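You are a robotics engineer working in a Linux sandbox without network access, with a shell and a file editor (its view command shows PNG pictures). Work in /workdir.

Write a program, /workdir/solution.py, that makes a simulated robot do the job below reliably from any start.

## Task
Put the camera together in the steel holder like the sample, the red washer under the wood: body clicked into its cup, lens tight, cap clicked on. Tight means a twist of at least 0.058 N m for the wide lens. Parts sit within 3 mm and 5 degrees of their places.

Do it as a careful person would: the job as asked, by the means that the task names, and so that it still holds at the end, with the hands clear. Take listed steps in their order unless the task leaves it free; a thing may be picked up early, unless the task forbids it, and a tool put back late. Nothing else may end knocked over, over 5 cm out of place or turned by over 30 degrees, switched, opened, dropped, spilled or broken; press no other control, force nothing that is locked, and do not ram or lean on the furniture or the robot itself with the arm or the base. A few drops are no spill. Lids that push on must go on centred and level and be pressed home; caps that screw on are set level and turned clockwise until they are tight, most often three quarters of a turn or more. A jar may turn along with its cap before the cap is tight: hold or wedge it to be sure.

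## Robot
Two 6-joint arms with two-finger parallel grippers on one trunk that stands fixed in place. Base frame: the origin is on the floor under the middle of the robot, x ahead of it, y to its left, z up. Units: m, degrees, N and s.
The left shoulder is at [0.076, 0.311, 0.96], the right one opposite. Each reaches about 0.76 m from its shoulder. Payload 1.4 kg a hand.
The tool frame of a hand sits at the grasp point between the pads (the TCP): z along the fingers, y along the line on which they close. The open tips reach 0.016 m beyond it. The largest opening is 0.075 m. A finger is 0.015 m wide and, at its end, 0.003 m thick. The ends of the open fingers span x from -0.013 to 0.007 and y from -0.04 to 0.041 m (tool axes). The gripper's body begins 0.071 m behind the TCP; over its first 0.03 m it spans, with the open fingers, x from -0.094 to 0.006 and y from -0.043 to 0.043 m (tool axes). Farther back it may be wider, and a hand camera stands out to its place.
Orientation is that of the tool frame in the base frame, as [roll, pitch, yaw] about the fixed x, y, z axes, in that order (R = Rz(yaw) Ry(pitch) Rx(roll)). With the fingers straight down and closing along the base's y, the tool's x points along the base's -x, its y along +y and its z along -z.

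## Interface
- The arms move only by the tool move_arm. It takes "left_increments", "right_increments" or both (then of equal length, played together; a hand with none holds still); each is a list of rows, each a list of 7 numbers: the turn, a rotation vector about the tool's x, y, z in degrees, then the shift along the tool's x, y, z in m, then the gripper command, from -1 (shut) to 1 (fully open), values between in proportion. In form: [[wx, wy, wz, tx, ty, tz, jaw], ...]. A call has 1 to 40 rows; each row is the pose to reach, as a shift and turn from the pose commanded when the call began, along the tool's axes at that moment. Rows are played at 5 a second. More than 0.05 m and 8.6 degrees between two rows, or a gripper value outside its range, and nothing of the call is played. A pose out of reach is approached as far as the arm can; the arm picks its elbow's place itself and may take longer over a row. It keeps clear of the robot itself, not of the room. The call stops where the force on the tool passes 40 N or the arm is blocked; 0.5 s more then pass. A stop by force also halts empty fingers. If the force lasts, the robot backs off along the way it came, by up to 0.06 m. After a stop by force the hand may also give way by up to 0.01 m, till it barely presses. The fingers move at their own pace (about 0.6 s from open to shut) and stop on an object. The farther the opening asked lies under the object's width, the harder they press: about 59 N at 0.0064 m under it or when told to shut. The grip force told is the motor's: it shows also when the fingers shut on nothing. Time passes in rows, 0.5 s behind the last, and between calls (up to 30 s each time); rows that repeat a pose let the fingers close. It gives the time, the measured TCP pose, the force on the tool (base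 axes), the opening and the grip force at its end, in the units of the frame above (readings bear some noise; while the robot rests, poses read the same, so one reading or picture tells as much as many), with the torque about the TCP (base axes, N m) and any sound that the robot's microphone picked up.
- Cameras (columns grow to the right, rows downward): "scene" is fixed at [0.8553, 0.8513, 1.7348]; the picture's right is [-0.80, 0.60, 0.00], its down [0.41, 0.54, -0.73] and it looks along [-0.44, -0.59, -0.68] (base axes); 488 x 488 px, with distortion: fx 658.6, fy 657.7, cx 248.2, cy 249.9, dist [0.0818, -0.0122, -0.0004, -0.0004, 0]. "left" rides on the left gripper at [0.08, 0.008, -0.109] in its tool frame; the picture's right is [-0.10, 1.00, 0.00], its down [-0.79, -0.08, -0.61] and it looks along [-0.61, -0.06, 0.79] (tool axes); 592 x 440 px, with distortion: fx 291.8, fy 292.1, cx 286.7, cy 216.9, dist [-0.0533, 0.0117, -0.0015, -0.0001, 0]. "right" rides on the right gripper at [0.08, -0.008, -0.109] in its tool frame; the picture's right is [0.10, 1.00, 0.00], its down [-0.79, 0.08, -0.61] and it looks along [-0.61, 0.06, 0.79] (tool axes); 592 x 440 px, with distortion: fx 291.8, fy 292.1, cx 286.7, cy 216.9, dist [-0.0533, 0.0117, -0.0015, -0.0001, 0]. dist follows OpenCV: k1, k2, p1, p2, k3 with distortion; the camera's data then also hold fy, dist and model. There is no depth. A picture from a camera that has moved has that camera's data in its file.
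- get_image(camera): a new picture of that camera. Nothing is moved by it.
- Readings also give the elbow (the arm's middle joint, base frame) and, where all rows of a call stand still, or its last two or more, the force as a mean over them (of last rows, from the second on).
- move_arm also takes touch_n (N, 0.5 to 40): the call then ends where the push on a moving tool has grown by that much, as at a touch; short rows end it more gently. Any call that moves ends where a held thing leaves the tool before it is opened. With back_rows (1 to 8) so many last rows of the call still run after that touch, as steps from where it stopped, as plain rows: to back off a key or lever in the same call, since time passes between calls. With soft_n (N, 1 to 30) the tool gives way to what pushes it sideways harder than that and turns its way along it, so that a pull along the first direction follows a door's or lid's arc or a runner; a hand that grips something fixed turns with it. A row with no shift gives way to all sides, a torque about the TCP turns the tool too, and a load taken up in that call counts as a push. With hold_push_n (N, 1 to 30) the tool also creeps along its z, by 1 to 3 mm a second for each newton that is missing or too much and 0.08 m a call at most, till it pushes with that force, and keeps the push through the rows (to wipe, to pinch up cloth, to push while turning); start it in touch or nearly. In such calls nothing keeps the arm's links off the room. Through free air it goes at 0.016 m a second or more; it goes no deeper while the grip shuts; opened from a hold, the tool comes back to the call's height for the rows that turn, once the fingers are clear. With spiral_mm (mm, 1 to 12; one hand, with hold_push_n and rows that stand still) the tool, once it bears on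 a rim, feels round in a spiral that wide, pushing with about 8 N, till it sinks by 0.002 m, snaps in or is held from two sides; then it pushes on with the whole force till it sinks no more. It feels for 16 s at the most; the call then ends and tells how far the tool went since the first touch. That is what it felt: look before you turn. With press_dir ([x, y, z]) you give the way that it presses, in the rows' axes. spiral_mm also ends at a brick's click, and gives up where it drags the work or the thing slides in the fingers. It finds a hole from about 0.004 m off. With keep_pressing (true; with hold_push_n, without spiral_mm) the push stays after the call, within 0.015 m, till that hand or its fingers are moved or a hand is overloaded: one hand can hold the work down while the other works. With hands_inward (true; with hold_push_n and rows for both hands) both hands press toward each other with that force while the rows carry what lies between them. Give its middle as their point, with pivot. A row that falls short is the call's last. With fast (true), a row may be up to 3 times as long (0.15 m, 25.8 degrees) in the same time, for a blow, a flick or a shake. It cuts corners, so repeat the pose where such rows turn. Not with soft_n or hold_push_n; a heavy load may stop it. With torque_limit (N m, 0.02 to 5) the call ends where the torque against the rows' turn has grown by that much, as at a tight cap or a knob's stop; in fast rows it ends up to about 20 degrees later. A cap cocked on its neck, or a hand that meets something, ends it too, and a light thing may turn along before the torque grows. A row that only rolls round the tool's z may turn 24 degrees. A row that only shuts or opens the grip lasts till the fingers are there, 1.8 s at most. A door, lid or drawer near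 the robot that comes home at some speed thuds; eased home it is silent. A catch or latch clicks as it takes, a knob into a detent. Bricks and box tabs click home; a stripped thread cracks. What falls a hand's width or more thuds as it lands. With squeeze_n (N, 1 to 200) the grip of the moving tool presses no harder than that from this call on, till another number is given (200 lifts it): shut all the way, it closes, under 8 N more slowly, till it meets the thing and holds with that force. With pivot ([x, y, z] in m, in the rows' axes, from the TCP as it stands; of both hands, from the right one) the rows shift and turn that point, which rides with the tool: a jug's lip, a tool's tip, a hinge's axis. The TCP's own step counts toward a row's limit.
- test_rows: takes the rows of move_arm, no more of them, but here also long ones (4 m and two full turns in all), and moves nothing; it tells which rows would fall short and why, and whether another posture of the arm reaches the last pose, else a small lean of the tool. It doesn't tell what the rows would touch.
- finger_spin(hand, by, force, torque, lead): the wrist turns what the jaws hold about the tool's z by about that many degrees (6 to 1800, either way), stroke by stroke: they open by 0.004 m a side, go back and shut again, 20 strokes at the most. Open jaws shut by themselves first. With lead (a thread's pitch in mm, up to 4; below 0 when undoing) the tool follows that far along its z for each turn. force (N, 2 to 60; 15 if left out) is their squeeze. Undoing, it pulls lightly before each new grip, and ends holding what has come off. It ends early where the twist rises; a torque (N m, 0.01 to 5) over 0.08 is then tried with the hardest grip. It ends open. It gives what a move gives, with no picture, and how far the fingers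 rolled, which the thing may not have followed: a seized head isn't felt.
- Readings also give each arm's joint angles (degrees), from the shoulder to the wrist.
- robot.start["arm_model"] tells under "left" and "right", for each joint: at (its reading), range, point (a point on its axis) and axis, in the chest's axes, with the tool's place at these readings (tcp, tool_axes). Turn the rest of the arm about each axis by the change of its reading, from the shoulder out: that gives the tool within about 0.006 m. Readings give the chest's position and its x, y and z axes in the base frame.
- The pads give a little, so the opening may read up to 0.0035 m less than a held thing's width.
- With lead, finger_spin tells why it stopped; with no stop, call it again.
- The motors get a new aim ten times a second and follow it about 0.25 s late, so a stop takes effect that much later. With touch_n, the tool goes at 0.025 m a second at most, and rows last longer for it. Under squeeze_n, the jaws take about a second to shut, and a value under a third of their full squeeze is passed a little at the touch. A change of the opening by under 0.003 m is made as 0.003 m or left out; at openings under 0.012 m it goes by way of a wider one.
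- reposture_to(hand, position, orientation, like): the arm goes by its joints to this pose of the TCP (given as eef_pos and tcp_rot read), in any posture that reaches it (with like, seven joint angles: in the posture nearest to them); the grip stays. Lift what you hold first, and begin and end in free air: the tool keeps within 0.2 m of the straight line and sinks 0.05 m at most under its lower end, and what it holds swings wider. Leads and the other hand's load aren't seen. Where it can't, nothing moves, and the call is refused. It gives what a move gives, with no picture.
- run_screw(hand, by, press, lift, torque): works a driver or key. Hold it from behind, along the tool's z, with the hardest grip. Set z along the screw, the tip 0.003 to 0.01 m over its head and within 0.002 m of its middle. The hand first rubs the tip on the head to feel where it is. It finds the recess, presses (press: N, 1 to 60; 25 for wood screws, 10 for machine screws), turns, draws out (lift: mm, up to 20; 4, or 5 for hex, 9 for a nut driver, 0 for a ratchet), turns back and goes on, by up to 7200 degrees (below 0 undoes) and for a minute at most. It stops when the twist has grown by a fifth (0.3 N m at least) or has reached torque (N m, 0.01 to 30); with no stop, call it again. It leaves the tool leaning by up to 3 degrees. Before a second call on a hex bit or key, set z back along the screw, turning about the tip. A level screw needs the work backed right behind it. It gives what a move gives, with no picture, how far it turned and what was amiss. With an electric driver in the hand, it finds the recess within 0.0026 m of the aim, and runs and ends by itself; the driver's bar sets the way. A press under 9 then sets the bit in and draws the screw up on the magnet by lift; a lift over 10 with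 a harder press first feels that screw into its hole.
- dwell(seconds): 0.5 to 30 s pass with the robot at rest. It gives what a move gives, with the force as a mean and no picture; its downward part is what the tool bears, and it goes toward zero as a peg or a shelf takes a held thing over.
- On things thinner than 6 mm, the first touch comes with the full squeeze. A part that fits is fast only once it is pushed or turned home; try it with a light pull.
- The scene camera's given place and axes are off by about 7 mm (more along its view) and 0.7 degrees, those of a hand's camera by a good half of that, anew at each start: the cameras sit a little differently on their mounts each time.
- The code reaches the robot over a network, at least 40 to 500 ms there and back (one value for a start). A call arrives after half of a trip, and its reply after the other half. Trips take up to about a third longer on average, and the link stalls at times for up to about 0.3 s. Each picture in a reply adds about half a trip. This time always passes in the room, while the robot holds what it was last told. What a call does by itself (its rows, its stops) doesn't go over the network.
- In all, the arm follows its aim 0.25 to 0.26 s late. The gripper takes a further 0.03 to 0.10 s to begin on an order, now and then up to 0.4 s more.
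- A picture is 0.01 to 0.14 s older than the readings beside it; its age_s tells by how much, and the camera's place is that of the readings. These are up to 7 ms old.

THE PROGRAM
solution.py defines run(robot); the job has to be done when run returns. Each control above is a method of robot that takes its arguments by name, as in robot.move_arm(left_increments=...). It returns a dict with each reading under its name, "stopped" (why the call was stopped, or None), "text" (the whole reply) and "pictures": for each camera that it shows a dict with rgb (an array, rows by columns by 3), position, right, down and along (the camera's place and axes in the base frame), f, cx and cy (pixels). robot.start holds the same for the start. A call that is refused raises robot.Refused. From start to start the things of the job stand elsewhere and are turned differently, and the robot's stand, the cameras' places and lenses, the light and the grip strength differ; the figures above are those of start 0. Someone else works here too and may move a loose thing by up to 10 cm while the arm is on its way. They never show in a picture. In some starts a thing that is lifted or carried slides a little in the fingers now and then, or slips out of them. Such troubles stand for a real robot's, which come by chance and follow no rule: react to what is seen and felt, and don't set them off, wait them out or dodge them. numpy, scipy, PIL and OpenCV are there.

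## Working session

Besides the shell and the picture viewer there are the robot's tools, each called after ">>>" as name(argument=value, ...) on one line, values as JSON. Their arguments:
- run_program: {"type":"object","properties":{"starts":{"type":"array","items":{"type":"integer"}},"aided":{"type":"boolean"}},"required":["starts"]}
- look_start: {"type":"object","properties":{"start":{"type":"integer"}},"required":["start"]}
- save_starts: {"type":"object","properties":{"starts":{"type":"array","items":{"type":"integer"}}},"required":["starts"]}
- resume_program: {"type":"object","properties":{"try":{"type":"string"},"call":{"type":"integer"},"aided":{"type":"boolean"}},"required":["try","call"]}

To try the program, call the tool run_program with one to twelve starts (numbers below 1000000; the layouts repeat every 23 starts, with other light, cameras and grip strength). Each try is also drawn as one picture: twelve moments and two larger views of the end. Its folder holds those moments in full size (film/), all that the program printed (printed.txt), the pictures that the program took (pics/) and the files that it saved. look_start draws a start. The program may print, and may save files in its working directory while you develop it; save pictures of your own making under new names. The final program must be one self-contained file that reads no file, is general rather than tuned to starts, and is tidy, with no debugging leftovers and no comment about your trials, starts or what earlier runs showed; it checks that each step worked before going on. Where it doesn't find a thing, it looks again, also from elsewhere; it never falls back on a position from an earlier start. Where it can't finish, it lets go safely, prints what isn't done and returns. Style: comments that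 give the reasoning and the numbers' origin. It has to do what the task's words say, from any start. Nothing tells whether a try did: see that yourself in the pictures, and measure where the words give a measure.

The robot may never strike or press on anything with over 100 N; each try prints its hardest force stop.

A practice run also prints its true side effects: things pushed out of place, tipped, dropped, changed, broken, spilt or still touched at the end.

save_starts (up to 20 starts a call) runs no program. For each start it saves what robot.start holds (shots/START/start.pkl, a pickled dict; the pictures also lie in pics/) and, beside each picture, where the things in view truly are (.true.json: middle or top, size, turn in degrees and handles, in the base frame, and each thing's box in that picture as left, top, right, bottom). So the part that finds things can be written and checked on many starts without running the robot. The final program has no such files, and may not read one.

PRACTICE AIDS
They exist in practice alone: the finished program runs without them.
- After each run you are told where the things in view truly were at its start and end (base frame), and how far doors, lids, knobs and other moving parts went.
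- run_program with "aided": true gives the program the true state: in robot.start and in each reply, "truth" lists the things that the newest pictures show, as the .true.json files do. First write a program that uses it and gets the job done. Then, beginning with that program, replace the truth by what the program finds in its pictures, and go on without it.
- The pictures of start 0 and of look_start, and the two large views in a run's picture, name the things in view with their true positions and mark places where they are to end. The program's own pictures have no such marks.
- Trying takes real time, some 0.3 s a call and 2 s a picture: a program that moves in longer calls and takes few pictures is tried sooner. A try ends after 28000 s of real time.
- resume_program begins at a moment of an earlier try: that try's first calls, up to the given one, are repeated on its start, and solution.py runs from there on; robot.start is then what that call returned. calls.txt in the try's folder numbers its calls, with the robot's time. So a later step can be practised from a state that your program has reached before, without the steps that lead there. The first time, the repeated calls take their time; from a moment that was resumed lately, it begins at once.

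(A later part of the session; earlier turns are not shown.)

```bash
cd /workdir; cat src/e_find.py src/g_hand.py
```

```text
# ---------------------------------------------------------------- finding things

def find_board(world, picture):
    """Looks for the white board on the brown table, anywhere in front of the robot. True if it is found."""
    cell, corner = 4 * MM, np.array([0.1, -0.75])
    x, y = np.meshgrid(corner[0] + cell * np.arange(225), corner[1] + cell * np.arange(375), indexing="ij")
    local = carry(inverse(world.pose(picture.camera)), np.c_[x.ravel(), y.ravel(), np.full(x.size, BOARD_HEIGHT)])
    colour = picture.sample(picture.project(local).reshape(*x.shape, 2))
    # Red less blue, over brightness: about 0 on the board and 0.6 on the table.
    brown = np.clip(colour[..., 1] / (colour[..., 0] + 20) / 0.2 - 1.2, -1, 1) * picture.shows(local).reshape(x.shape)
    u, v = np.meshgrid(*2 * [cell * np.arange(-88, 89)], indexing="ij")
    seeds = []
    for yaw in range(-21, 22, 3):
        inside = np.abs(np.stack([u, v], -1) @ about_z(yaw)[:2, :2]) - SHAPES["board"][0].high[:2]
        rim = np.sign(inside.max(-1)) * (np.abs(inside.max(-1)) < 16 * MM)
        match = cv2.matchTemplate(brown.astype(np.float32), rim.astype(np.float32), cv2.TM_CCORR)
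        at = corner + cell * (np.array(np.unravel_index(match.argmax(), match.shape)) + 88)
        seeds.append((match.max(), pose([*at, BOARD_HEIGHT], about_z(yaw))))
    world.put("board", None, max(seeds, key=lambda seed: seed[0])[1], spread_of([20, 20, 1], [0.1, 0.1, 2.5]))
    for name, (x, y) in FIXTURES.items():
        world.put(name, "board", pose([x * MM, y * MM, 0]), spread_of([2, 2, 0.1], [0.05, 0.05, 1]), local=True)
    if world.fit(picture, ["board", *FIXTURES], 0.35):
        return True
    for name in ("board", *FIXTURES):
        world.forget(name)
    return False


# The paints' colours against the board's white, as logarithms of brightness, red over blue and green over both:
# mean and scatter of pixels sampled from hand and scene pictures under several lights.
TINTS = {"dark": [(-1.5, 0, -0.03), (0.38, 0.2, 0.1)], "white": [(-0.25, -0.02, 0), (0.33, 0.12, 0.05)],
         "table": [(-0.55, 0.64, 0.04), (0.3, 0.14, 0.045)], "wood": [(-1.1, 0.78, -0.045), (0.33, 0.15, 0.045)],
         "blue": [(-0.85, -1.15, -0.08), (0.5, 0.33, 0.12)], "red": [(-1.1, 1.4, -0.6), (0.5, 0.35, 0.2)],
         "brass": [(-0.45, 1.2, 0.32), (0.6, 0.3, 0.13)]}
# Paints of known things that could pass for a part's paint, in the shade at least.
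LOOKALIKES = {"dark": ("dark", "black", "steel"), "wood": ("wood", "pale"), "brass": ("brass", "pale"),
              "blue": ("blue",), "red": ("red",)}

# How far a first match may be off (mm, degrees), for a part that lies level and for one tipped over an edge.
LYING, TIPPED = spread_of([4, 4, 0.5], [1, 1, 10]), spread_of([4, 4, 2], [6, 6, 10])


def paint_shares(world, picture):
    """For each paint, how likely each pixel is to show it."""
    if picture.shares is None:
        camera, scene = world.pose(picture.camera), world.scene()
        points = carry(world.pose("board"), [(x, y, 0) for x in np.arange(-0.11, 0.12, 0.01) for y in np.arange(-0.28, 0.29, 0.01)])
        points = points[picture.shows(carry(inverse(camera), points))]
        bare = [scene[i][1].paint == "white" for i in cast(scene, camera[:3, 3], unit(points - camera[:3, 3]))[1]]
        if sum(bare) > 40 or picture.camera not in world.whites:
            u, v = np.round(picture.project(carry(inverse(camera), points[bare]))).astype(int).T
            colours = picture.rgb[v, u] if sum(bare) > 40 else picture.rgb.reshape(-1, 3)
            world.whites[picture.camera] = np.median(colours[colours.sum(1) >= np.median(colours.sum(1))], axis=0)
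        smooth = cv2.GaussianBlur(picture.rgb.astype(np.float32), (0, 0), 0.9)
        tint = (np.log((smooth + 8) / (world.whites[picture.camera] + 8)) @ OPPONENT.T).astype(np.float32)
        # Black holes count as dark, and glare as white.
        tint[..., 0] = np.clip(tint[..., 0], -1.6, 0)
        odds = {paint: np.exp(-0.5 * (((tint - np.float32(mean)) / np.float32(scatter)) ** 2).sum(2)) / float(np.prod(scatter))
                for paint, (mean, scatter) in TINTS.items()}
        total = sum(odds.values()) + 0.02
        picture.shares = {paint: value / total for paint, value in odds.items()}
    return picture.shares


def likeness(world, picture, name):
    """How well the colours bear out a part's pose: the share of its paint where it should show, less the share
    close around it. Also gives how much of the part is in sight, and how much of its surroundings."""
    camera, paint = world.pose(picture.camera), SHAPES[name][0].paint
    local = carry(inverse(camera) @ world.pose(name), HULLS[name])
    if not picture.shows(local).any() or local[:, 2].min() < 0.02:
        return 0, 0, 0
    low, high = picture.project(local).min(0), picture.project(local).max(0)
    step = max(np.sqrt(np.prod(high - low)) / 36, 1)
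    pixels = np.stack(np.meshgrid(*[np.arange(a - 5 * step, b + 5 * step, step) for a, b in zip(low, high)]), -1)
    local, shape, scene = picture.rays(pixels.reshape(-1, 2)), pixels.shape[:2], world.scene()
    rays, shown = local @ camera[:3, :3].T, picture.shows(local).reshape(shape)
    whole = (cast([entry for entry in scene if entry[0] == name], camera[:3, 3], rays)[1] >= 0).reshape(shape)
    first = cast(scene, camera[:3, 3], rays)[1].reshape(shape)
    seen = shown & (np.array([entry[0] for entry in scene] + [""])[first] == name)
    paints = np.array([entry[1].paint for entry in scene] + ["table"])[first]
    near, far = (cv2.dilate(whole.astype(np.uint8), np.ones((size, size), np.uint8)) > 0 for size in (3, 9))
    inside, around = seen & (paints != "steel"), shown & far & ~near & ~np.isin(paints, LOOKALIKES[paint])
    shares = paint_shares(world, picture)
    own = picture.sample(pixels, shares[paint])
    # Wood where the board should be gives away the wood's own hole, which looks much like the lens.
    odd = np.maximum(own, picture.sample(pixels, shares["wood"]) * (paints == "white"))
    fit = own[inside].sum() / (inside.sum() + 3) - odd[around].sum() / (around.sum() + 3)
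    return fit, seen.sum() / (whole.sum() + 1), shown[far & ~near].sum() / ((far & ~near).sum() + 1)


def judged(world, picture, name, tries=2):
    """A part's fit to a picture, not yet adopted, with the sum of what edges and colours say for it as its worth:
    1.2 to 1.7 for a part in plain view, and under 0.9 for most false matches."""
    fit, before = world.trial(picture, [name], tries), world.state
    if fit is None:
        return SimpleNamespace(worth=0, score=0, in_sight=0, framed=0)
    world.state = fit.state
    fit.colour, fit.in_sight, fit.framed = likeness(world, picture, name)
    fit.worth, world.state = fit.score + fit.colour, before
    return fit


def best_of(world, picture, name, parent, starts, whole):
    """Tries a part at some poses on a parent, each with its spread and a bonus, and gives the best match.
    With whole, a part that is cut off by the picture's edge or the gripper counts less: it could be any length."""
    best = SimpleNamespace(worth=0)
    for where, spread, bonus in starts:
        world.put(name, parent, where, spread, local=True)
        fit = judged(world, picture, name)
        worth = fit.worth + bonus - whole * (2 * max(0.9 - fit.framed, 0) + max(0.7 - fit.in_sight, 0))
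        if fit.score and worth > best.worth:
            best = SimpleNamespace(worth=worth, where=fit.state[name], spread=spread)
        world.forget(name)
    return best


def settled(name, where):
    """How a part that is set down level at where (board's frame) may come to rest: on the board, tipped over its
    edge or on the table beside it. Near the bounds between these, both ways are given."""
    hull, half, drop = carry(where, HULLS[name]), SHAPES["board"][0].high[:2], BOARD_HEIGHT - TABLE_HEIGHT
    axis = np.argmax(np.abs(hull[:, :2].mean(0)) - half)
    outward = np.eye(3)[axis] * np.sign(hull[:, axis].mean())
    beyond, edge = hull @ outward - half[axis], half[axis] * outward
    ways = [where] if beyond.mean() < 6 * MM else []
    if beyond.min() > -8 * MM:
        ways.append(shifted(where, -drop * UP))
    if beyond.mean() > -6 * MM and beyond.min() < 0:
        tips = [pose(edge, turn(np.cross(UP, outward) * angle * DEG)) @ pose(-edge) for angle in range(1, 31)]
        ways.append(next((tip for tip in tips if carry(tip, hull)[:, 2].min() < -drop), tips[-1]) @ where)
    return ways


def guesses(world, picture, name):
    """Poses on the board (best first) at which a part's silhouette covers a patch of its paint."""
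    paint, board = SHAPES[name][0].paint, world.pose("board")
    view = inverse(world.pose(picture.camera)) @ board
    eye = inverse(view)[:3, 3]

    def silhouette(canvas, point_sets, corner=0):
        for points in point_sets:
            if (carry(view, points)[:, 2] > 0.02).all():
                pixels = picture.project(carry(view, points)) - corner
                cv2.fillConvexPoly(canvas, cv2.convexHull(np.round(8 * pixels).astype(np.int32)), 1, shift=3)
        return canvas

    def spot(pixel, height):
        ray = picture.rays(pixel)[0] @ view[:3, :3]
        return eye + ray * (height - eye[2]) / min(ray[2], -0.05)

    known = [carry(inverse(board) @ frame, solid.hull) for _, solid, frame in world.scene([name]) if solid.paint in LOOKALIKES[paint]]
    blind = cv2.dilate(silhouette(picture.hidden.copy(), known), np.ones((5, 5), np.uint8)) > 0
    evidence = np.where(blind, 0, 2 * paint_shares(world, picture)[paint] - 1).astype(np.float32)
    patches = cv2.morphologyEx((evidence > 0).astype(np.uint8), cv2.MORPH_OPEN, np.ones((3, 3), np.uint8))
    _, _, boxes, middles = cv2.connectedComponentsWithStats(patches)
    found, reach = [], np.linalg.norm(np.ptp(HULLS[name], axis=0))
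    for (x, y, width, height, area), middle in zip(boxes[1:], middles[1:]):
        place = spot(middle, 10 * MM)
        scale = picture.focal[0] / np.linalg.norm(place - eye)
        # Parts lie on the board or, when moved or let fall, up to some 12 cm beside it.
        # From beyond 0.45 m the smaller ones are under 20 px wide, too few to tell how they lie.
        if (np.abs(place[:2]) > [0.25, 0.43]).any() or area < 0.04 * (reach * scale) ** 2 or np.linalg.norm(place - eye) > 0.45:
            continue
        size = int(reach * scale * 0.8) + 6
        window = np.pad(evidence, size)[y:y + height + 2 * size + 1, x:x + width + 2 * size + 1]
        for rest, cost in resting_poses(name):
            centre = carry(rest, HULLS[name]).mean(0)
            where = shifted(rest, spot(middle, centre[2]) - centre)
            inside = silhouette(np.zeros((2 * size + 1,) * 2, np.uint8),
                                [carry(where @ solid.frame, solid.hull) for solid in SHAPES[name]], middle - size)
            around = cv2.dilate(inside, np.ones((2 * int(3 * MM * scale) + 3,) * 2, np.uint8)) - inside
            match = cv2.matchTemplate(window, np.float32(inside / (inside.sum() + 1) - around / (around.sum() + 1)), cv2.TM_CCORR)
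            best = np.array(np.unravel_index(match.argmax(), match.shape))[::-1] + [x, y]
            found.append((match.max() / 2 - 0.02 * cost, shifted(rest, spot(best, centre[2]) - centre)))
    return [where for match, where in sorted(found, key=lambda f: -f[0]) if match > 0.25]


def best_match(world, picture, name):
    starts, tried = [], []
    for guess in guesses(world, picture, name):
        hull = carry(guess, HULLS[name])
        if len(tried) < 4 and all(np.linalg.norm(hull[:, None] - other, axis=2).min(1).max() > 9 * MM for other in tried):
            tried.append(hull)
            for where in settled(name, guess):
                level = where[2, :3] @ guess[2, :3] > 0.9999
                starts.append((where, LYING if level else TIPPED, 0.05 * level))
            # One view can't tell a ring on its post from one lying just behind it, which the post rules out.
            if name in POSTS and np.linalg.norm(guess[:2, 3] - np.array(POSTS[name]) * MM) < 25 * MM:
                starts.append((pose(np.array([*POSTS[name], POST_HEIGHT]) * MM), spread_of([1.5, 1.5, 0.5], [1, 1, 1]), 0.3))
    return best_of(world, picture, name, "board", starts, whole=True)


def search(world, picture, names, least):
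    """Looks for loose parts in a picture and adds those found to the world. The dark parts resemble each other,
    so the best match is always taken first, and its pixels are then spoken for."""
    missing, best = list(names), {}
    while missing:
        best.update({name: best_match(world, picture, name) for name in missing if name not in best})
        name = max(missing, key=lambda n: best[n].worth)
        if best[name].worth < least:
            return
        world.put(name, "board", best[name].where, best[name].spread, local=True)
        world.fit(picture, [name])
        missing.remove(name)
        best = {other: match for other, match in best.items()
                if name != "wood" and SHAPES[other][0].paint != SHAPES[name][0].paint}


def review(world, picture, names, least=1.15):
    """Corrects the loose parts that are in plain view, and looks anew for those that aren't where they were."""
    for name in [name for name in names if name in world.state]:
        if likeness(world, picture, name)[1] > 0.7:
            world.doubt(name, spread_of([1.5, 1.5, 0.2], [0.5, 0.5, 2]))
            fit = judged(world, picture, name)
            if fit.worth > 0.9:
                world.adopt(fit)
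            elif fit.worth < 0.7:
                world.forget(name)
    search(world, picture, [name for name in names if name not in world.state], least)


def cup_is_reversed(world, picture):
    """The cup's outline is the same both ways round, but its three white rings lie nearer to its closed end."""
    view = inverse(world.pose(picture.camera)) @ world.pose("cup")
    angles = (heading(inverse(view)[:3, 3]) + np.arange(-50, 51, 5)) * DEG
    heights, radius, length = np.arange(0, 35.6, 0.25), SHAPES["cup"][0].r, SHAPES["cup"][0].high[2] / MM
    points = carry(view, [(radius * np.cos(a), radius * np.sin(a), z * MM) for z in heights for a in angles])
    bright = np.log(picture.sample(picture.project(points).reshape(len(heights), -1, 2))[..., 0] + 8)
    ridge = bright - np.maximum(np.roll(bright, 7, 0), np.roll(bright, -7, 0))
    shown = picture.shows(points).reshape(ridge.shape)
    ridge = np.clip((ridge * shown).sum(1) / (shown.sum(1) + 1), 0, 0.1)
    same, other = (max(np.interp(rings + shift, heights, ridge).sum() for shift in np.arange(-1.5, 1.6, 0.25))
                   for rings in (CUP_RINGS, length - CUP_RINGS))
    return other - same


# ---------------------------------------------------------------- moving a hand among the things

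class Lost(Exception):
    """A step didn't work out; the part has to be found and taken anew."""


class Hand:
    """An arm that moves by true poses, looks with its camera and knows what it holds."""

    # Metres a row (five rows a second): through free air, near things, and where parts meet.
    BRISK, SLOW, CREEP = 30 * MM, 10 * MM, 3 * MM
    # Scatter of a small correction, by joint (degrees).
    SCATTER = np.array([0.1, 0.12, 0.12, 0.15, 0.18, 0.12])

    def __init__(self, world, side):
        self.world, self.side, self.arm = world, side, world.arms[side]
        self.rest = np.array([35.0 * SIDES[side], 5, 98, 77, 0, 0])
        self.held, self.held_width, self.parked = None, 0, False

    def pose(self):
        return self.world.pose(self.side)

    def move(self, way, pace, free=True, **options):
        """Follows postures. When the base joint reverses, its motor has to cross the play first."""
        way = np.array(way, float).reshape(-1, 6)
        swing = way[-1, 0] - self.arm.joints[0]
        if abs(swing) > 0.04:
            way[:, 0] += self.world.state[self.side][13] * (np.sign(swing) * self.arm.PLAY - self.arm.lag)
        self.parked = False
        stopped = self.arm.follow(way, pace, **options)
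        if stopped:
            raise Lost(stopped)
        if free:
            self.arm.learn_band()

    def line(self, goal, pace, **options):
        start = self.pose()
        twist = twist_between(start, goal)
        tools = np.array([twisted(start, share * twist) for share in np.linspace(0, 1, 9)[1:]])
        self.move(self.world.postures(self.side, tools), pace, **options)

    def shift(self, by, pace, **options):
        self.line(shifted(self.pose(), by), pace, **options)

    def travel(self, goal):
        """Goes to a posture on the lowest arc that keeps 15 mm from everything, less only near its two ends.
        Lifting by the shoulder alone is always in reach, and a part that slips out doesn't fall far."""
        start, share = self.arm.joints, np.linspace(0, 1, 50)
        scene, best = obstacles(self.world, [self.held]), None
        for lift in (0, 2, 4, 6, 9, 12, 16, 21, 27):
            across = np.clip((share - 0.1) / 0.8, 0, 1) if lift else share
            way = start + np.outer(across, goal - start)
            way[:, 1] -= lift * np.sin(np.clip(np.minimum(share, 1 - share) / 0.25, 0, 1) * np.pi / 2)
            tools = np.array([self.world.tool(self.side, joints) for joints in way])
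            gap = hand_gaps(scene, tools, self.arm.width)
            if self.held:
                hull = carry(self.world.state[self.held], HULLS[self.held])
                gap = np.minimum(gap, gaps(scene, hull @ tools[:, :3, :3].transpose(0, 2, 1) + tools[:, None, :3, 3], 0).min(1))
            from_ends = [gap[end] + 0.25 * np.linalg.norm(tools[:, :3, 3] - tools[end, :3, 3], axis=1) for end in (0, -1)]
            lack = (np.minimum(np.minimum(*from_ends), 15 * MM) - gap).max()
            if best is None or lack < best[0]:
                best = lack, way
            if lack < 1 * MM:
                break
        self.move(best[1][1:], self.BRISK)

    def go(self, tool):
        self.travel(self.world.postures(self.side, tool))

    def park(self):
        if not self.parked:
            self.travel(self.rest)
            self.parked = True

    def settle(self, goal, point, tolerance, tries=6):
        """Corrects the pose until a point that rides with the tool is within tolerance of where goal puts it.
        Height and angles (1 degree as 0.3 mm) count less. Every joint that stirs adds scatter, so few are used."""
        weights = np.r_[1, 1, 0.35, np.full(3, 0.3 * MM / DEG)]
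        for left in range(tries, -1, -1):
            lever = point - goal[:3, 3]
            error = weights * about_point(twist_between(self.pose(), goal)[:, None], lever)[:, 0]
            if np.linalg.norm(error) < tolerance or not left:
                return np.linalg.norm(error)
            rates = weights[:, None] * about_point(joint_rates(self.arm.base, self.arm.joints), lever)
            scatter = (self.SCATTER * np.linalg.norm(rates, axis=0)) ** 2
            choices = []
            for used in list(itertools.product((0, 1), repeat=6))[1:]:
                step = np.linalg.solve((rates * used).T @ (rates * used) + (0.1 * MM) ** 2 * np.eye(6), (rates * used).T @ error)
                choices.append((np.sum((error - rates @ step) ** 2) + 0.5 * scatter @ used, step))
            self.move(self.arm.joints + min(choices, key=lambda c: c[0])[1], self.CREEP)

    def fingers(self, opening, **options):
        self.arm.set_fingers(min(opening, OPEN), **options)

    def holds(self):
        """Whether the fingers still press on the part they took."""
        return self.held is not None and abs(self.arm.width - self.held_width) < 4 * MM and self.arm.squeeze > 2

    def draw_back(self):
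        self.shift(0.04 * way_back(self.pose()), self.SLOW, free=False)
        if self.arm.adrift:
            self.arm.jump(self.arm.joints + self.arm.band.mean(0))

    def look(self):
        """A picture, with the camera's pose corrected by the things whose places are well known."""
        world = self.world
        picture = world.picture(self.side)
        if not self.held and self.arm.width > 0.036:
            world.fit(picture, [self.side], 0.45)
        world.fit(picture, ["board", *FIXTURES, *world.built()])
        return picture
```

```bash
cd /workdir; cat src/f_plan.py; cat src/z_main.py; cat tools/harness.py tools/full.py tools/build.sh tools/core.py tools/dev.py
```

```text
# ---------------------------------------------------------------- where the hand can be

def hand_balls():
    """The hand as balls in tool axes (mm): x, y, z, radius, and the share of the opening by which y grows."""
    balls = []
    for z, thickness, far in [(15.3, 3, -4.5), (10, 3.3, -10), (2.5, 5, -16.5), (-8, 7, -25), (-19, 10, -35),
                              (-30, 14.5, -45), (-42, 19.5, -55), (-53, 26, -61), (-64, 26, -61)]:
        for x in np.linspace(5.8, far, int((6 - far) / 14) + 2):
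            balls += [(x, side * y, z, 0, side / 2) for side in (-1, 1) for y in (0, thickness)]
    fingers = len(balls)
    # The gripper's body with its corners, its motor, the wrist, and the camera on its stalk.
    balls += [(x, y, -86, 16, 0) for x in (-79, -56, -33, -10) for y in (-30, -10, 10, 30)]
    balls += [(x, y, -71, 0, 0) for x in (-94, 6) for y in (-45, -15, 15, 45)]
    balls += [(-44, 0, -125, 32, 0), (-44, 0, -166, 42, 0), (20, 0, -127, 12, 0), (50, 0, -118, 12, 0)]
    balls += [(80, y, -109, 19, 0) for y in (-8, 8)]
    balls = np.array(balls, float)
    return balls[:, :3] * MM, balls[:, 3] * MM, balls[:, 4], fingers


HAND_POINTS, HAND_RADII, HAND_SPREAD, FINGER_BALLS = hand_balls()
# Desk things that I don't model stand beyond the board's far edge and ends: the hand keeps 45 mm over the table there.
BEYOND_BOARD = [Solid("table", -8, 37, hx=150, hy=600, at=(290, 0)), Solid("table", -8, 80, hx=100, hy=600, at=(350, 0)),
                Solid("table", -8, 37, hx=300, hy=100, at=(150, 490)), Solid("table", -8, 37, hx=300, hy=100, at=(150, -490))]


def hand_points(tools, openings):
    local = HAND_POINTS + np.multiply.outer(np.broadcast_to(openings, len(tools)), np.outer(HAND_SPREAD, [0, 1, 0]))
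    return local @ tools[:, :3, :3].transpose(0, 2, 1) + tools[:, None, :3, 3]


def gaps(scene, points, radii, most=20 * MM):
    """Gap from each ball (points[pose, ball]) to the nearest solid, up to most."""
    flat, radii = points.reshape(-1, 3), np.broadcast_to(radii, points.shape[:2]).ravel()
    out = np.full(len(flat), most)
    for _, solid, frame in scene:
        corners = carry(frame, solid.corners)
        near = np.flatnonzero(flat[:, 2] - radii < corners[:, 2].max() + most)
        reach = (radii[near] + most)[:, None]
        near = near[((flat[near] > corners.min(0) - reach) & (flat[near] < corners.max(0) + reach)).all(1)]
        out[near] = np.minimum(out[near], solid.distance(carry(inverse(frame), flat[near])) - radii[near])
    return out.reshape(points.shape[:2])


def obstacles(world, without=()):
    board = world.pose("board")
    table = Solid("table", -50, -8, hx=900, hy=900)
    return world.scene(without) + [("table", solid, board @ solid.frame) for solid in BEYOND_BOARD + [table]]


def hand_gaps(scene, tools, openings, most=20 * MM):
    """The least gap round the hand at each pose. Fingertips may come close to what a part lies on."""
    points = hand_points(tools, openings)
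    floor = [entry for entry in scene if entry[1].paint in ("white", "table")]
    bonus = np.where(np.arange(len(HAND_RADII)) < FINGER_BALLS, 5 * MM, 0)
    return np.minimum(gaps([entry for entry in scene if entry[1].paint not in ("white", "table")], points, HAND_RADII, most),
                      gaps(floor, points, HAND_RADII - bonus, most)).min(1)


def way_back(tools):
    """The direction in which open fingers leave a part: up and a little back, within the pads' planes."""
    closing = tools[..., :3, 1]
    return unit(UP - closing * closing[..., 2:] - 0.4 * tools[..., :3, 2])


# ---------------------------------------------------------------- grips
# The middle of the pad's end (tool axes). Whatever the lean, the finger's lowest corner is about 7 mm under it.
PAD_END = np.array([0.5, 0, 10]) * MM
PAD_MIDDLE = np.array([-2, 0, 7]) * MM
ROUND = pose(np.zeros(3), spins(2, np.arange(0, 360, 7.5)))
HALF_TURN = pose(np.zeros(3), spins(2, [0, 180]))
SYMMETRY = {name: HALF_TURN if name in ("body", "wood") else ROUND for name in SEATS}


def list_grips(name):
    """The ways to hold a part: the tool's pose on it, the width between the pads and a cost for a poorer hold."""
    grips = []

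    def add(point, axes, width, cost, pad=PAD_END):
        grips.append((pose(np.array(point) * MM - axes @ pad, axes), width * MM, cost))

    if name == "body":
        # Round the barrel or, less firmly, the thread.
        for height, width, cost in [(46, 22, 0), (54, 22, 0.1), (70, 16.4, 0.6)]:
            for towards, lean in itertools.product(range(-180, 0, 10), [*range(55, 145, 5), *range(-140, -50, 10)]):
                add((0, 0, height), leaning(towards, lean), width, cost, PAD_MIDDLE)
    elif name == "wood":
        # Across its width anywhere along it, or across its thickness well beside the hole.
        for angle in range(0, 360, 10):
            for along in (-40, -20, 0, 20, 40):
                add((0, along, 20), leaning(-90, angle), 50, (along / 50) ** 2, PAD_MIDDLE)
            for along, flip in itertools.product((-38, 38), (-90, 90)):
                add((0, along, 17.5), spins(2, angle) @ spins(0, flip), 35, 0.5, PAD_MIDDLE)
    else:
        # Rings are best taken with the fingertips 3 mm past them, which a ring lying flat doesn't allow.
        heights = {"cup": [(27, 0), (32, 0.3), (12, 1.5)], "washer": [(4, 0), (7.3, 1)], "plate": [(4.5, 0), (7.3, 1)],
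                   "lens": [(9, 0)], "cap": [(9, 0)]}[name]
        for (height, cost), lean in itertools.product(heights, range(-180, 180, 5) if name == "cup" else range(-30, 65, 5)):
            add((0, 0, height), leaning(0, lean), 2 * SHAPES[name][0].r / MM, cost)
    tools, widths, costs = map(np.array, zip(*grips))
    own = [(name, solid, solid.frame) for solid in SHAPES[name]]
    free = gaps(own, hand_points(tools, widths)[:, FINGER_BALLS:], HAND_RADII[FINGER_BALLS:]).min(1) > 12 * MM
    return SimpleNamespace(tools=tools[free], widths=widths[free], costs=costs[free])


GRIPS = {name: list_grips(name) for name in SEATS}
# How much wider than the part the fingers stand when they come and when they leave.
COMING, LEAVING = 14 * MM, 7 * MM
# The heights (mm) of a part's origin at which it has to pass a narrow place on its way down: the uprights' tops,
# the pocket's rim, the cup's mouth, the thread's end, the barrel's shoulder, the pins' tips, the lens's bezel.
GATES = {"cup": (53, 24.3), "body": (53, 47.5), "washer": (104, 87.5), "wood": (104, 87.5, 74), "plate": (104,),
         "lens": (104,), "cap": (113,)}
# How far above its seat a part is let go (mm). Fingers can't follow the plate down to the wood.
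RELEASES = {"cup": 5, "body": 5, "washer": 9, "wood": 1, "plate": 6, "lens": 3, "cap": 3}


def some(grips, chosen):
    return SimpleNamespace(tools=grips.tools[chosen], widths=grips.widths[chosen], costs=grips.costs[chosen])


def grip_costs(world, side, name, where, grips, rise, spare, scene=None):
    """For some grips, the cost of having the hand on a part that lies at where, with the tool's pose for each.
    The arm must also reach the pose raised by rise and the pose drawn back. Without a scene only reach counts."""
    tools = where @ SYMMETRY[name][:, None] @ grips.tools
    widths = np.broadcast_to(grips.widths, tools.shape[:2])
    # The fingers point no higher than level, the hand is over the table top, and the camera is ahead of
    # the robot's own bench, which ends at x = 0.17.
    lowest = (tools[..., 2, :3] @ HAND_POINTS[FINGER_BALLS:].T - HAND_RADII[FINGER_BALLS:]).min(-1) + tools[..., 2, 3]
    fine = (tools[..., 2, 2] < 0.15) & (lowest > TABLE_HEIGHT) & (tools[..., 0, :3] @ HAND_POINTS[-1] + tools[..., 0, 3] > 0.22)
    back = way_back(tools)
    room = leeway(world.postures(side, np.stack([shifted(tools[fine], by) for by in (0, 0.04 * back[fine], rise * UP)]))).min(0)
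    cost = np.full(fine.shape, np.inf)
    cost[fine] = np.where(room > 2, (8 / np.maximum(room, 2)) ** 2, np.inf)
    fine = np.isfinite(cost)
    if scene is not None and fine.any():
        tried = [(tools[fine], widths[fine])] + [(shifted(tools[fine], far * back[fine]), widths[fine] + spare)
                                                 for far in (0, 0.012, 0.025, 0.04)]
        gap = np.min([hand_gaps(scene, *each) for each in tried], 0)
        cost[fine] += np.where(gap > 1 * MM, (4 * MM / np.maximum(gap, 1 * MM)) ** 2, np.inf)
    best, columns = cost.argmin(0), np.arange(len(grips.widths))
    return cost[best, columns], tools[best, columns]


def free_places(world, name, scene):
    """Poses on the board where a part could be put down, at least 15 mm from all else and from the board's edge."""
    board, hull = world.pose("board"), HULLS[name]
    rests = resting_poses(name)
    spots = [(x, y, 0) for x in np.arange(-0.09, 0.1, 0.03) for y in np.arange(-0.26, 0.27, 0.04)]
    places = np.array([shifted(where, spot) for where, _ in rests for spot in spots])
    costs = np.repeat([cost for _, cost in rests], len(spots))
    points = hull @ places[:, :3, :3].transpose(0, 2, 1) + places[:, None, :3, 3]
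    others = [entry for entry in scene if entry[1].paint not in ("white", "table")]
    gap = gaps(others, carry(board, points), 0, 40 * MM).min(1)
    free = (np.abs(points[..., :2]) < [0.115, 0.29]).all((1, 2)) & (gap > 15 * MM)
    return board @ places[free], costs[free] + (15 * MM / gap[free]) ** 2


def plan_move(world, name, held_by=None, width=0):
    """How to take a part, unless a hand holds it already, and where to bring it: into the holder if one grip
    serves at both ends, else to a place on the board from where a second grip, of either hand, does.
    None if there is no such way."""
    scene, here = obstacles(world, [name]), world.pose(name)
    goal = shifted(world.pose("holder") @ seat(name), RELEASES[name] * MM * UP)
    rise = (GATES[name][0] + 8 - SEATS[name] - RELEASES[name]) * MM
    if held_by:
        grips = SimpleNamespace(tools=inverse(world.state[name])[None], widths=np.array([width]), costs=np.zeros(1))
        takes = {held_by: (np.zeros(1), world.pose(held_by)[None])}
    else:
        grips = GRIPS[name]
        takes = {side: grip_costs(world, side, name, here, grips, 0.025, COMING, scene) for side in SIDES}

    def move(side, chosen, costs, tools, final):
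        costs = costs + takes[side][0][chosen] + grips.costs[chosen]
        k = chosen[costs.argmin()]
        return SimpleNamespace(cost=costs.min(), side=side, grip=grips.tools[k], width=grips.widths[k], final=final,
                               take=takes[side][1][k], put=tools[costs.argmin()])

    def fitting(side, among):
        # Reach and room count double in the holder, where the fine work is done.
        costs, tools = grip_costs(world, side, name, goal, among, rise, LEAVING, scene)
        return 2 * costs, tools

    def cheapest(costs):
        return np.argsort(costs)[:min(40, np.isfinite(costs).sum())]

    best = min((move(side, np.arange(len(grips.costs)), *fitting(side, grips), True) for side in takes), key=lambda m: m.cost)
    # Putting down and taking up again is a risk of its own.
    detour = 15 if held_by else 6
    if best.cost < detour + 2:
        return best
    first, second = {side: cheapest(takes[side][0] + grips.costs) for side in takes}, {}
    for side in SIDES:
        costs = fitting(side, GRIPS[name])[0] + GRIPS[name].costs
        second[side] = some(GRIPS[name], cheapest(costs)), costs[cheapest(costs)]

    def by_way_of(place, cost, among):
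        onward = [(grip_costs(world, side, name, place, later, 0.025, COMING, among)[0] + costs).min()
                  for side, (later, costs) in second.items() if len(costs)]
        # A part in the hand has to be put down somewhere, even if no way on is known from there.
        cost += detour + min(onward + [100 if held_by else np.inf]) + 3 * np.linalg.norm(place[:2, 3] - here[:2, 3])
        moves = []
        for side, chosen in first.items():
            if len(chosen) and np.isfinite(cost):
                costs, tools = grip_costs(world, side, name, place, some(grips, chosen), 0.025, LEAVING, among)
                moves.append(move(side, chosen, cost + costs, tools, False))
        return min(moves, key=lambda m: m.cost, default=SimpleNamespace(cost=np.inf))

    places, costs = free_places(world, name, scene)
    bounds = np.array([by_way_of(place, cost, None).cost for place, cost in zip(places, costs)])
    for tried, i in enumerate(np.argsort(bounds)[:300]):
        if bounds[i] >= best.cost or (tried > 40 and not best.final):
            break
        best = min(best, by_way_of(places[i], costs[i], scene), key=lambda m: m.cost)
    return best if np.isfinite(best.cost) else None


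def view_pose(world, side, target, distance, slope, aside=0):
    """A reachable, free pose from which the camera sees target beside the fingers, about slope degrees from
    straight above and aside degrees round from the arm's own direction. None if there is none."""
    mount = world.state[side + " camera"]
    ray = mount[:3, :3] @ unit([0, -0.33, 1])
    towards, lean, stretch = (a.ravel() for a in np.meshgrid(np.arange(-60, 61, 10), np.arange(-10, 61, 5), [1, 1.15, 1.3, 1.5]))
    axes = leaning(heading(target - world.arms[side].base) + towards, lean)
    tools = pose(target - axes @ mount[:3, 3] - (axes @ ray) * (stretch * distance)[:, None], axes)
    room, gap = leeway(world.postures(side, tools)), hand_gaps(obstacles(world), tools, OPEN, 30 * MM)
    cost = (((lean + 19 - slope) / 15) ** 2 + ((towards - aside) / 25) ** 2 + 6 * (stretch - 1)
            + (8 / np.maximum(room, 1)) ** 2 + (15 * MM / np.maximum(gap, 1 * MM)) ** 2)
    cost[(room < 3) | (gap < 12 * MM) | ((tools @ mount)[:, 0, 3] < 0.2)] = np.inf
    return tools[cost.argmin()] if np.isfinite(cost.min()) else None


def plan_strokes(world, name):
    """The holder is too far away for a hand to point straight down on it, so the lens is turned by swinging the
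    leaning hand round it. Gives the side and the tool's poses in the holder for the widest clockwise swing."""
    holder, scene = world.pose("holder"), obstacles(world, [name, "lens", "plate"])
    best = SimpleNamespace(worth=-np.inf)
    for side, lean in itertools.product(SIDES, range(20, 75, 5)):
        axes = leaning(np.arange(120, -121, -5), lean)
        tools = pose(carry(seat("lens"), [0, 0, 9 * MM]) - axes @ PAD_END, axes)
        fine = leeway(world.postures(side, holder @ tools)) > 5
        if fine.any():
            fine[fine] = hand_gaps(scene, holder @ tools[fine], 0.04) > 4 * MM
            run = max(np.split(np.arange(len(fine)), np.flatnonzero(~fine)), key=len)[1:]
            # Beyond 90 degrees a wider swing only brings the wrist nearer to its limits.
            run = run[max(len(run) - 19, 0) // 2:][:19]
            worth = len(run) - 0.1 * lean
            if worth > best.worth:
                best = SimpleNamespace(worth=worth, side=side, tools=tools[run])
    return best


def run(robot):
    job = Job(robot)
    try:
        job.survey()
        for name in SEATS:
            job.install(name)
    except Stuck as trouble:
        print("Not done:", trouble)
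    job.hand.park()

# ================= development harness
import pickle, traceback
np.set_printoptions(precision=1,suppress=True,linewidth=200)
class Spy:
    def __init__(s,robot):
        s.r=robot; s.start=robot.start; s.Refused=robot.Refused; s.log=[]; s.T=true_poses(robot.start.get('truth')); s.n=0; s.job=None
    def __getattr__(s,name):
        def call(**k):
            out=getattr(s.r,name)(**k); s.n+=1
            s.T.update(true_poses(out.get('truth')))
            for p in out['pictures'].values(): s.pic=p
            s.log.append((name,k,{a:b for a,b in out.items() if a!='pictures'},{h:a.command for h,a in s.job.world.arms.items()} if s.job else None))
            for l in out['text'].split('\n'):
                if 'reach' in l or 'stopped' in l or 'short' in l or 'heard' in l:
                    LOG.append('   !%d %s'%(s.n,l[:160]))
                    if 'torque grew' not in l and l!='heard: snap': print(LOG[-1][:100])
            return out
        return call
def rel(T,a,b='holder'):
    r=inverse(T[b])@T[a]
    return '%s xyz %s tilt %.1f yaw %.0f'%(a,r[:3,3]*1e3,angle_between(r[:3,2],UP),heading(r[:3,0]))
def est(job,a,b='holder'):
    return rel({a:job.world.pose(a),b:job.world.pose(b)},a,b)
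LOG=[]
def trace(kind,*a):
    r=SPY[0]; job=r.job; w=job.world
    def f(x):
        if isinstance(x,SimpleNamespace):
            d=x.__dict__
            if 'final' in d: return '%s %s c%.1f w%.0f take(h%.0f l%.0f) put(h%.0f l%.0f)'%(x.side,'final' if x.final else 'relay',x.cost,x.width*1e3,heading(x.take[:3,2]),angle_between(x.take[:3,2],-UP),heading(x.put[:3,2]),angle_between(x.put[:3,2],-UP))
            return '['+' '.join('%s%.2f'%(k[0],d[k]) for k in ('worth','score','in_sight') if k in d)+']'
        if isinstance(x,float): return '%.1f'%x
        if isinstance(x,np.ndarray) and x.shape==(6,): return str(np.r_[x[:3]*1e3,x[3:]/DEG])
        return str(x)[:60]
    t='%d %s %s'%(r.n,kind,' '.join(map(f,a)))
    n=a[0] if a and isinstance(a[0],str) else 'lens' if kind in('stroke','lens') else None
    if n in r.T and 'holder' in r.T and kind!='plan':
        t+=' T:'+rel(r.T,n)[len(n):]+(' E:'+est(job,n)[len(n):] if n in w.state else '')
    LOG.append(t)
SPY=[]
class _P(pickle.Pickler):
    def persistent_id(s,o):
        if isinstance(o,Spy): return 'spy'
        if isinstance(o,type) and globals().get(o.__name__) is o and o.__module__==Spy.__module__: return o.__name__
class _U(pickle.Unpickler):
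    def persistent_load(s,k): return s.spy if k=='spy' else globals()[k]
def save(job,r,tag):
    with open('ck_%s_%d.pkl'%(tag,r.n),'wb') as f: _P(f).dump((job,r.T,r.n,r.__dict__.get('extra')))
def restore(spy):
    import io,base64,zlib
    u=_U(io.BytesIO(zlib.decompress(base64.b64decode(CHECKPOINT)))); u.spy=spy
    job,spy.T,spy.n,spy.extra=u.load(); return job
def run(robot):
    spy=Spy(robot); SPY.append(spy); job=restore(spy) if 'CHECKPOINT' in globals() else Job(spy); spy.job=job
    try: body(job,spy)
    except Exception: traceback.print_exc(limit=-3,file=sys.stdout)
    finally: pickle.dump(spy.log,open('log.pkl','wb')); open('trace.txt','w').write('\n'.join(LOG)+'\n')
import sys
_print=print
def print(*a,**k):
    _print(*a,**k); LOG.append('## %d '%SPY[0].n+' '.join(map(str,a)))

def body(job,r):
    try:
        if 'board' not in job.world.state: job.survey(); save(job,r,'survey')
        for n in SEATS:
            if n in job.done: continue
            job.install(n); save(job,r,n)
    except Stuck as e: print('STUCK',e)
    job.hand.park()
    if r.T:
        r.get_image(camera='scene')
        for n in SEATS: LOG.append('END '+rel(r.T,n))
    print('done',len(job.done),'calls',r.n)
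#!/bin/bash
# build.sh            -> the final program;  build.sh body.py [checkpoint.pkl] -> development program
cd /workdir
if [ -z "$1" ]; then cat src/[a-z]_*.py > solution.py; else cat src/[a-y]_*.py tools/dev.py tools/harness.py "$1" > solution.py; fi
if [ -n "$2" ]; then python3 -c "import sys,zlib,base64; print('\nCHECKPOINT=%r'%base64.b64encode(zlib.compress(open(sys.argv[1],'rb').read())).decode())" "$2" >> solution.py; fi
python3 -m py_compile solution.py && wc -l solution.py
# offline access to the program's modules
import glob,pickle,json,time,sys
exec(compile(''.join(open(f).read() for f in sorted(glob.glob('/workdir/src/[a-y]_*.py'))),'src','exec'))
exec(open('/workdir/tools/dev.py').read())
np.set_printoptions(precision=2,suppress=True,linewidth=200)
TRUE_NAMES={'grooved cup':('cup',-18,0),'camera body':('body',-39.4,0),'red washer':('washer',-2,0),'door piece':('wood',-17.5,90),'brass plate':('plate',-2,0),
 'wide lens':('lens',-8.3,0),'lens cap':('cap',-6,0),'camera holder':('holder',-37,90),'camera sample':('sample',-30,90),'white kit board':('board',-8,90)}
def true_poses(truth):
    out={}
    for t in truth or []:
        if 'size' in t and t['name'] in TRUE_NAMES:
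            n,dz,yaw=TRUE_NAMES[t['name']]
            out[n]=pose(t['centre'],about_z(t['yaw'])@turn([t['tilt']*DEG,0,0]))@pose([0,0,dz*MM],about_z(yaw))
    return out
def draw(pic,outline=None,trust=None,out=None,sc=2):
    im=cv2.resize(np.ascontiguousarray((255*(pic.rgb[...,::-1]/255.)**.75).astype(np.uint8)),None,fx=sc,fy=sc,interpolation=cv2.INTER_CUBIC)
    if outline is not None:
        for i,p in enumerate(outline.pixels):
            u,v=((p+.5)*sc-.5).round().astype(int); cv2.circle(im,(u,v),1,(0,255,0) if trust is None or trust[i]>.4 else (0,0,255),-1)
    if out: cv2.imwrite(out,im)
    return im
```

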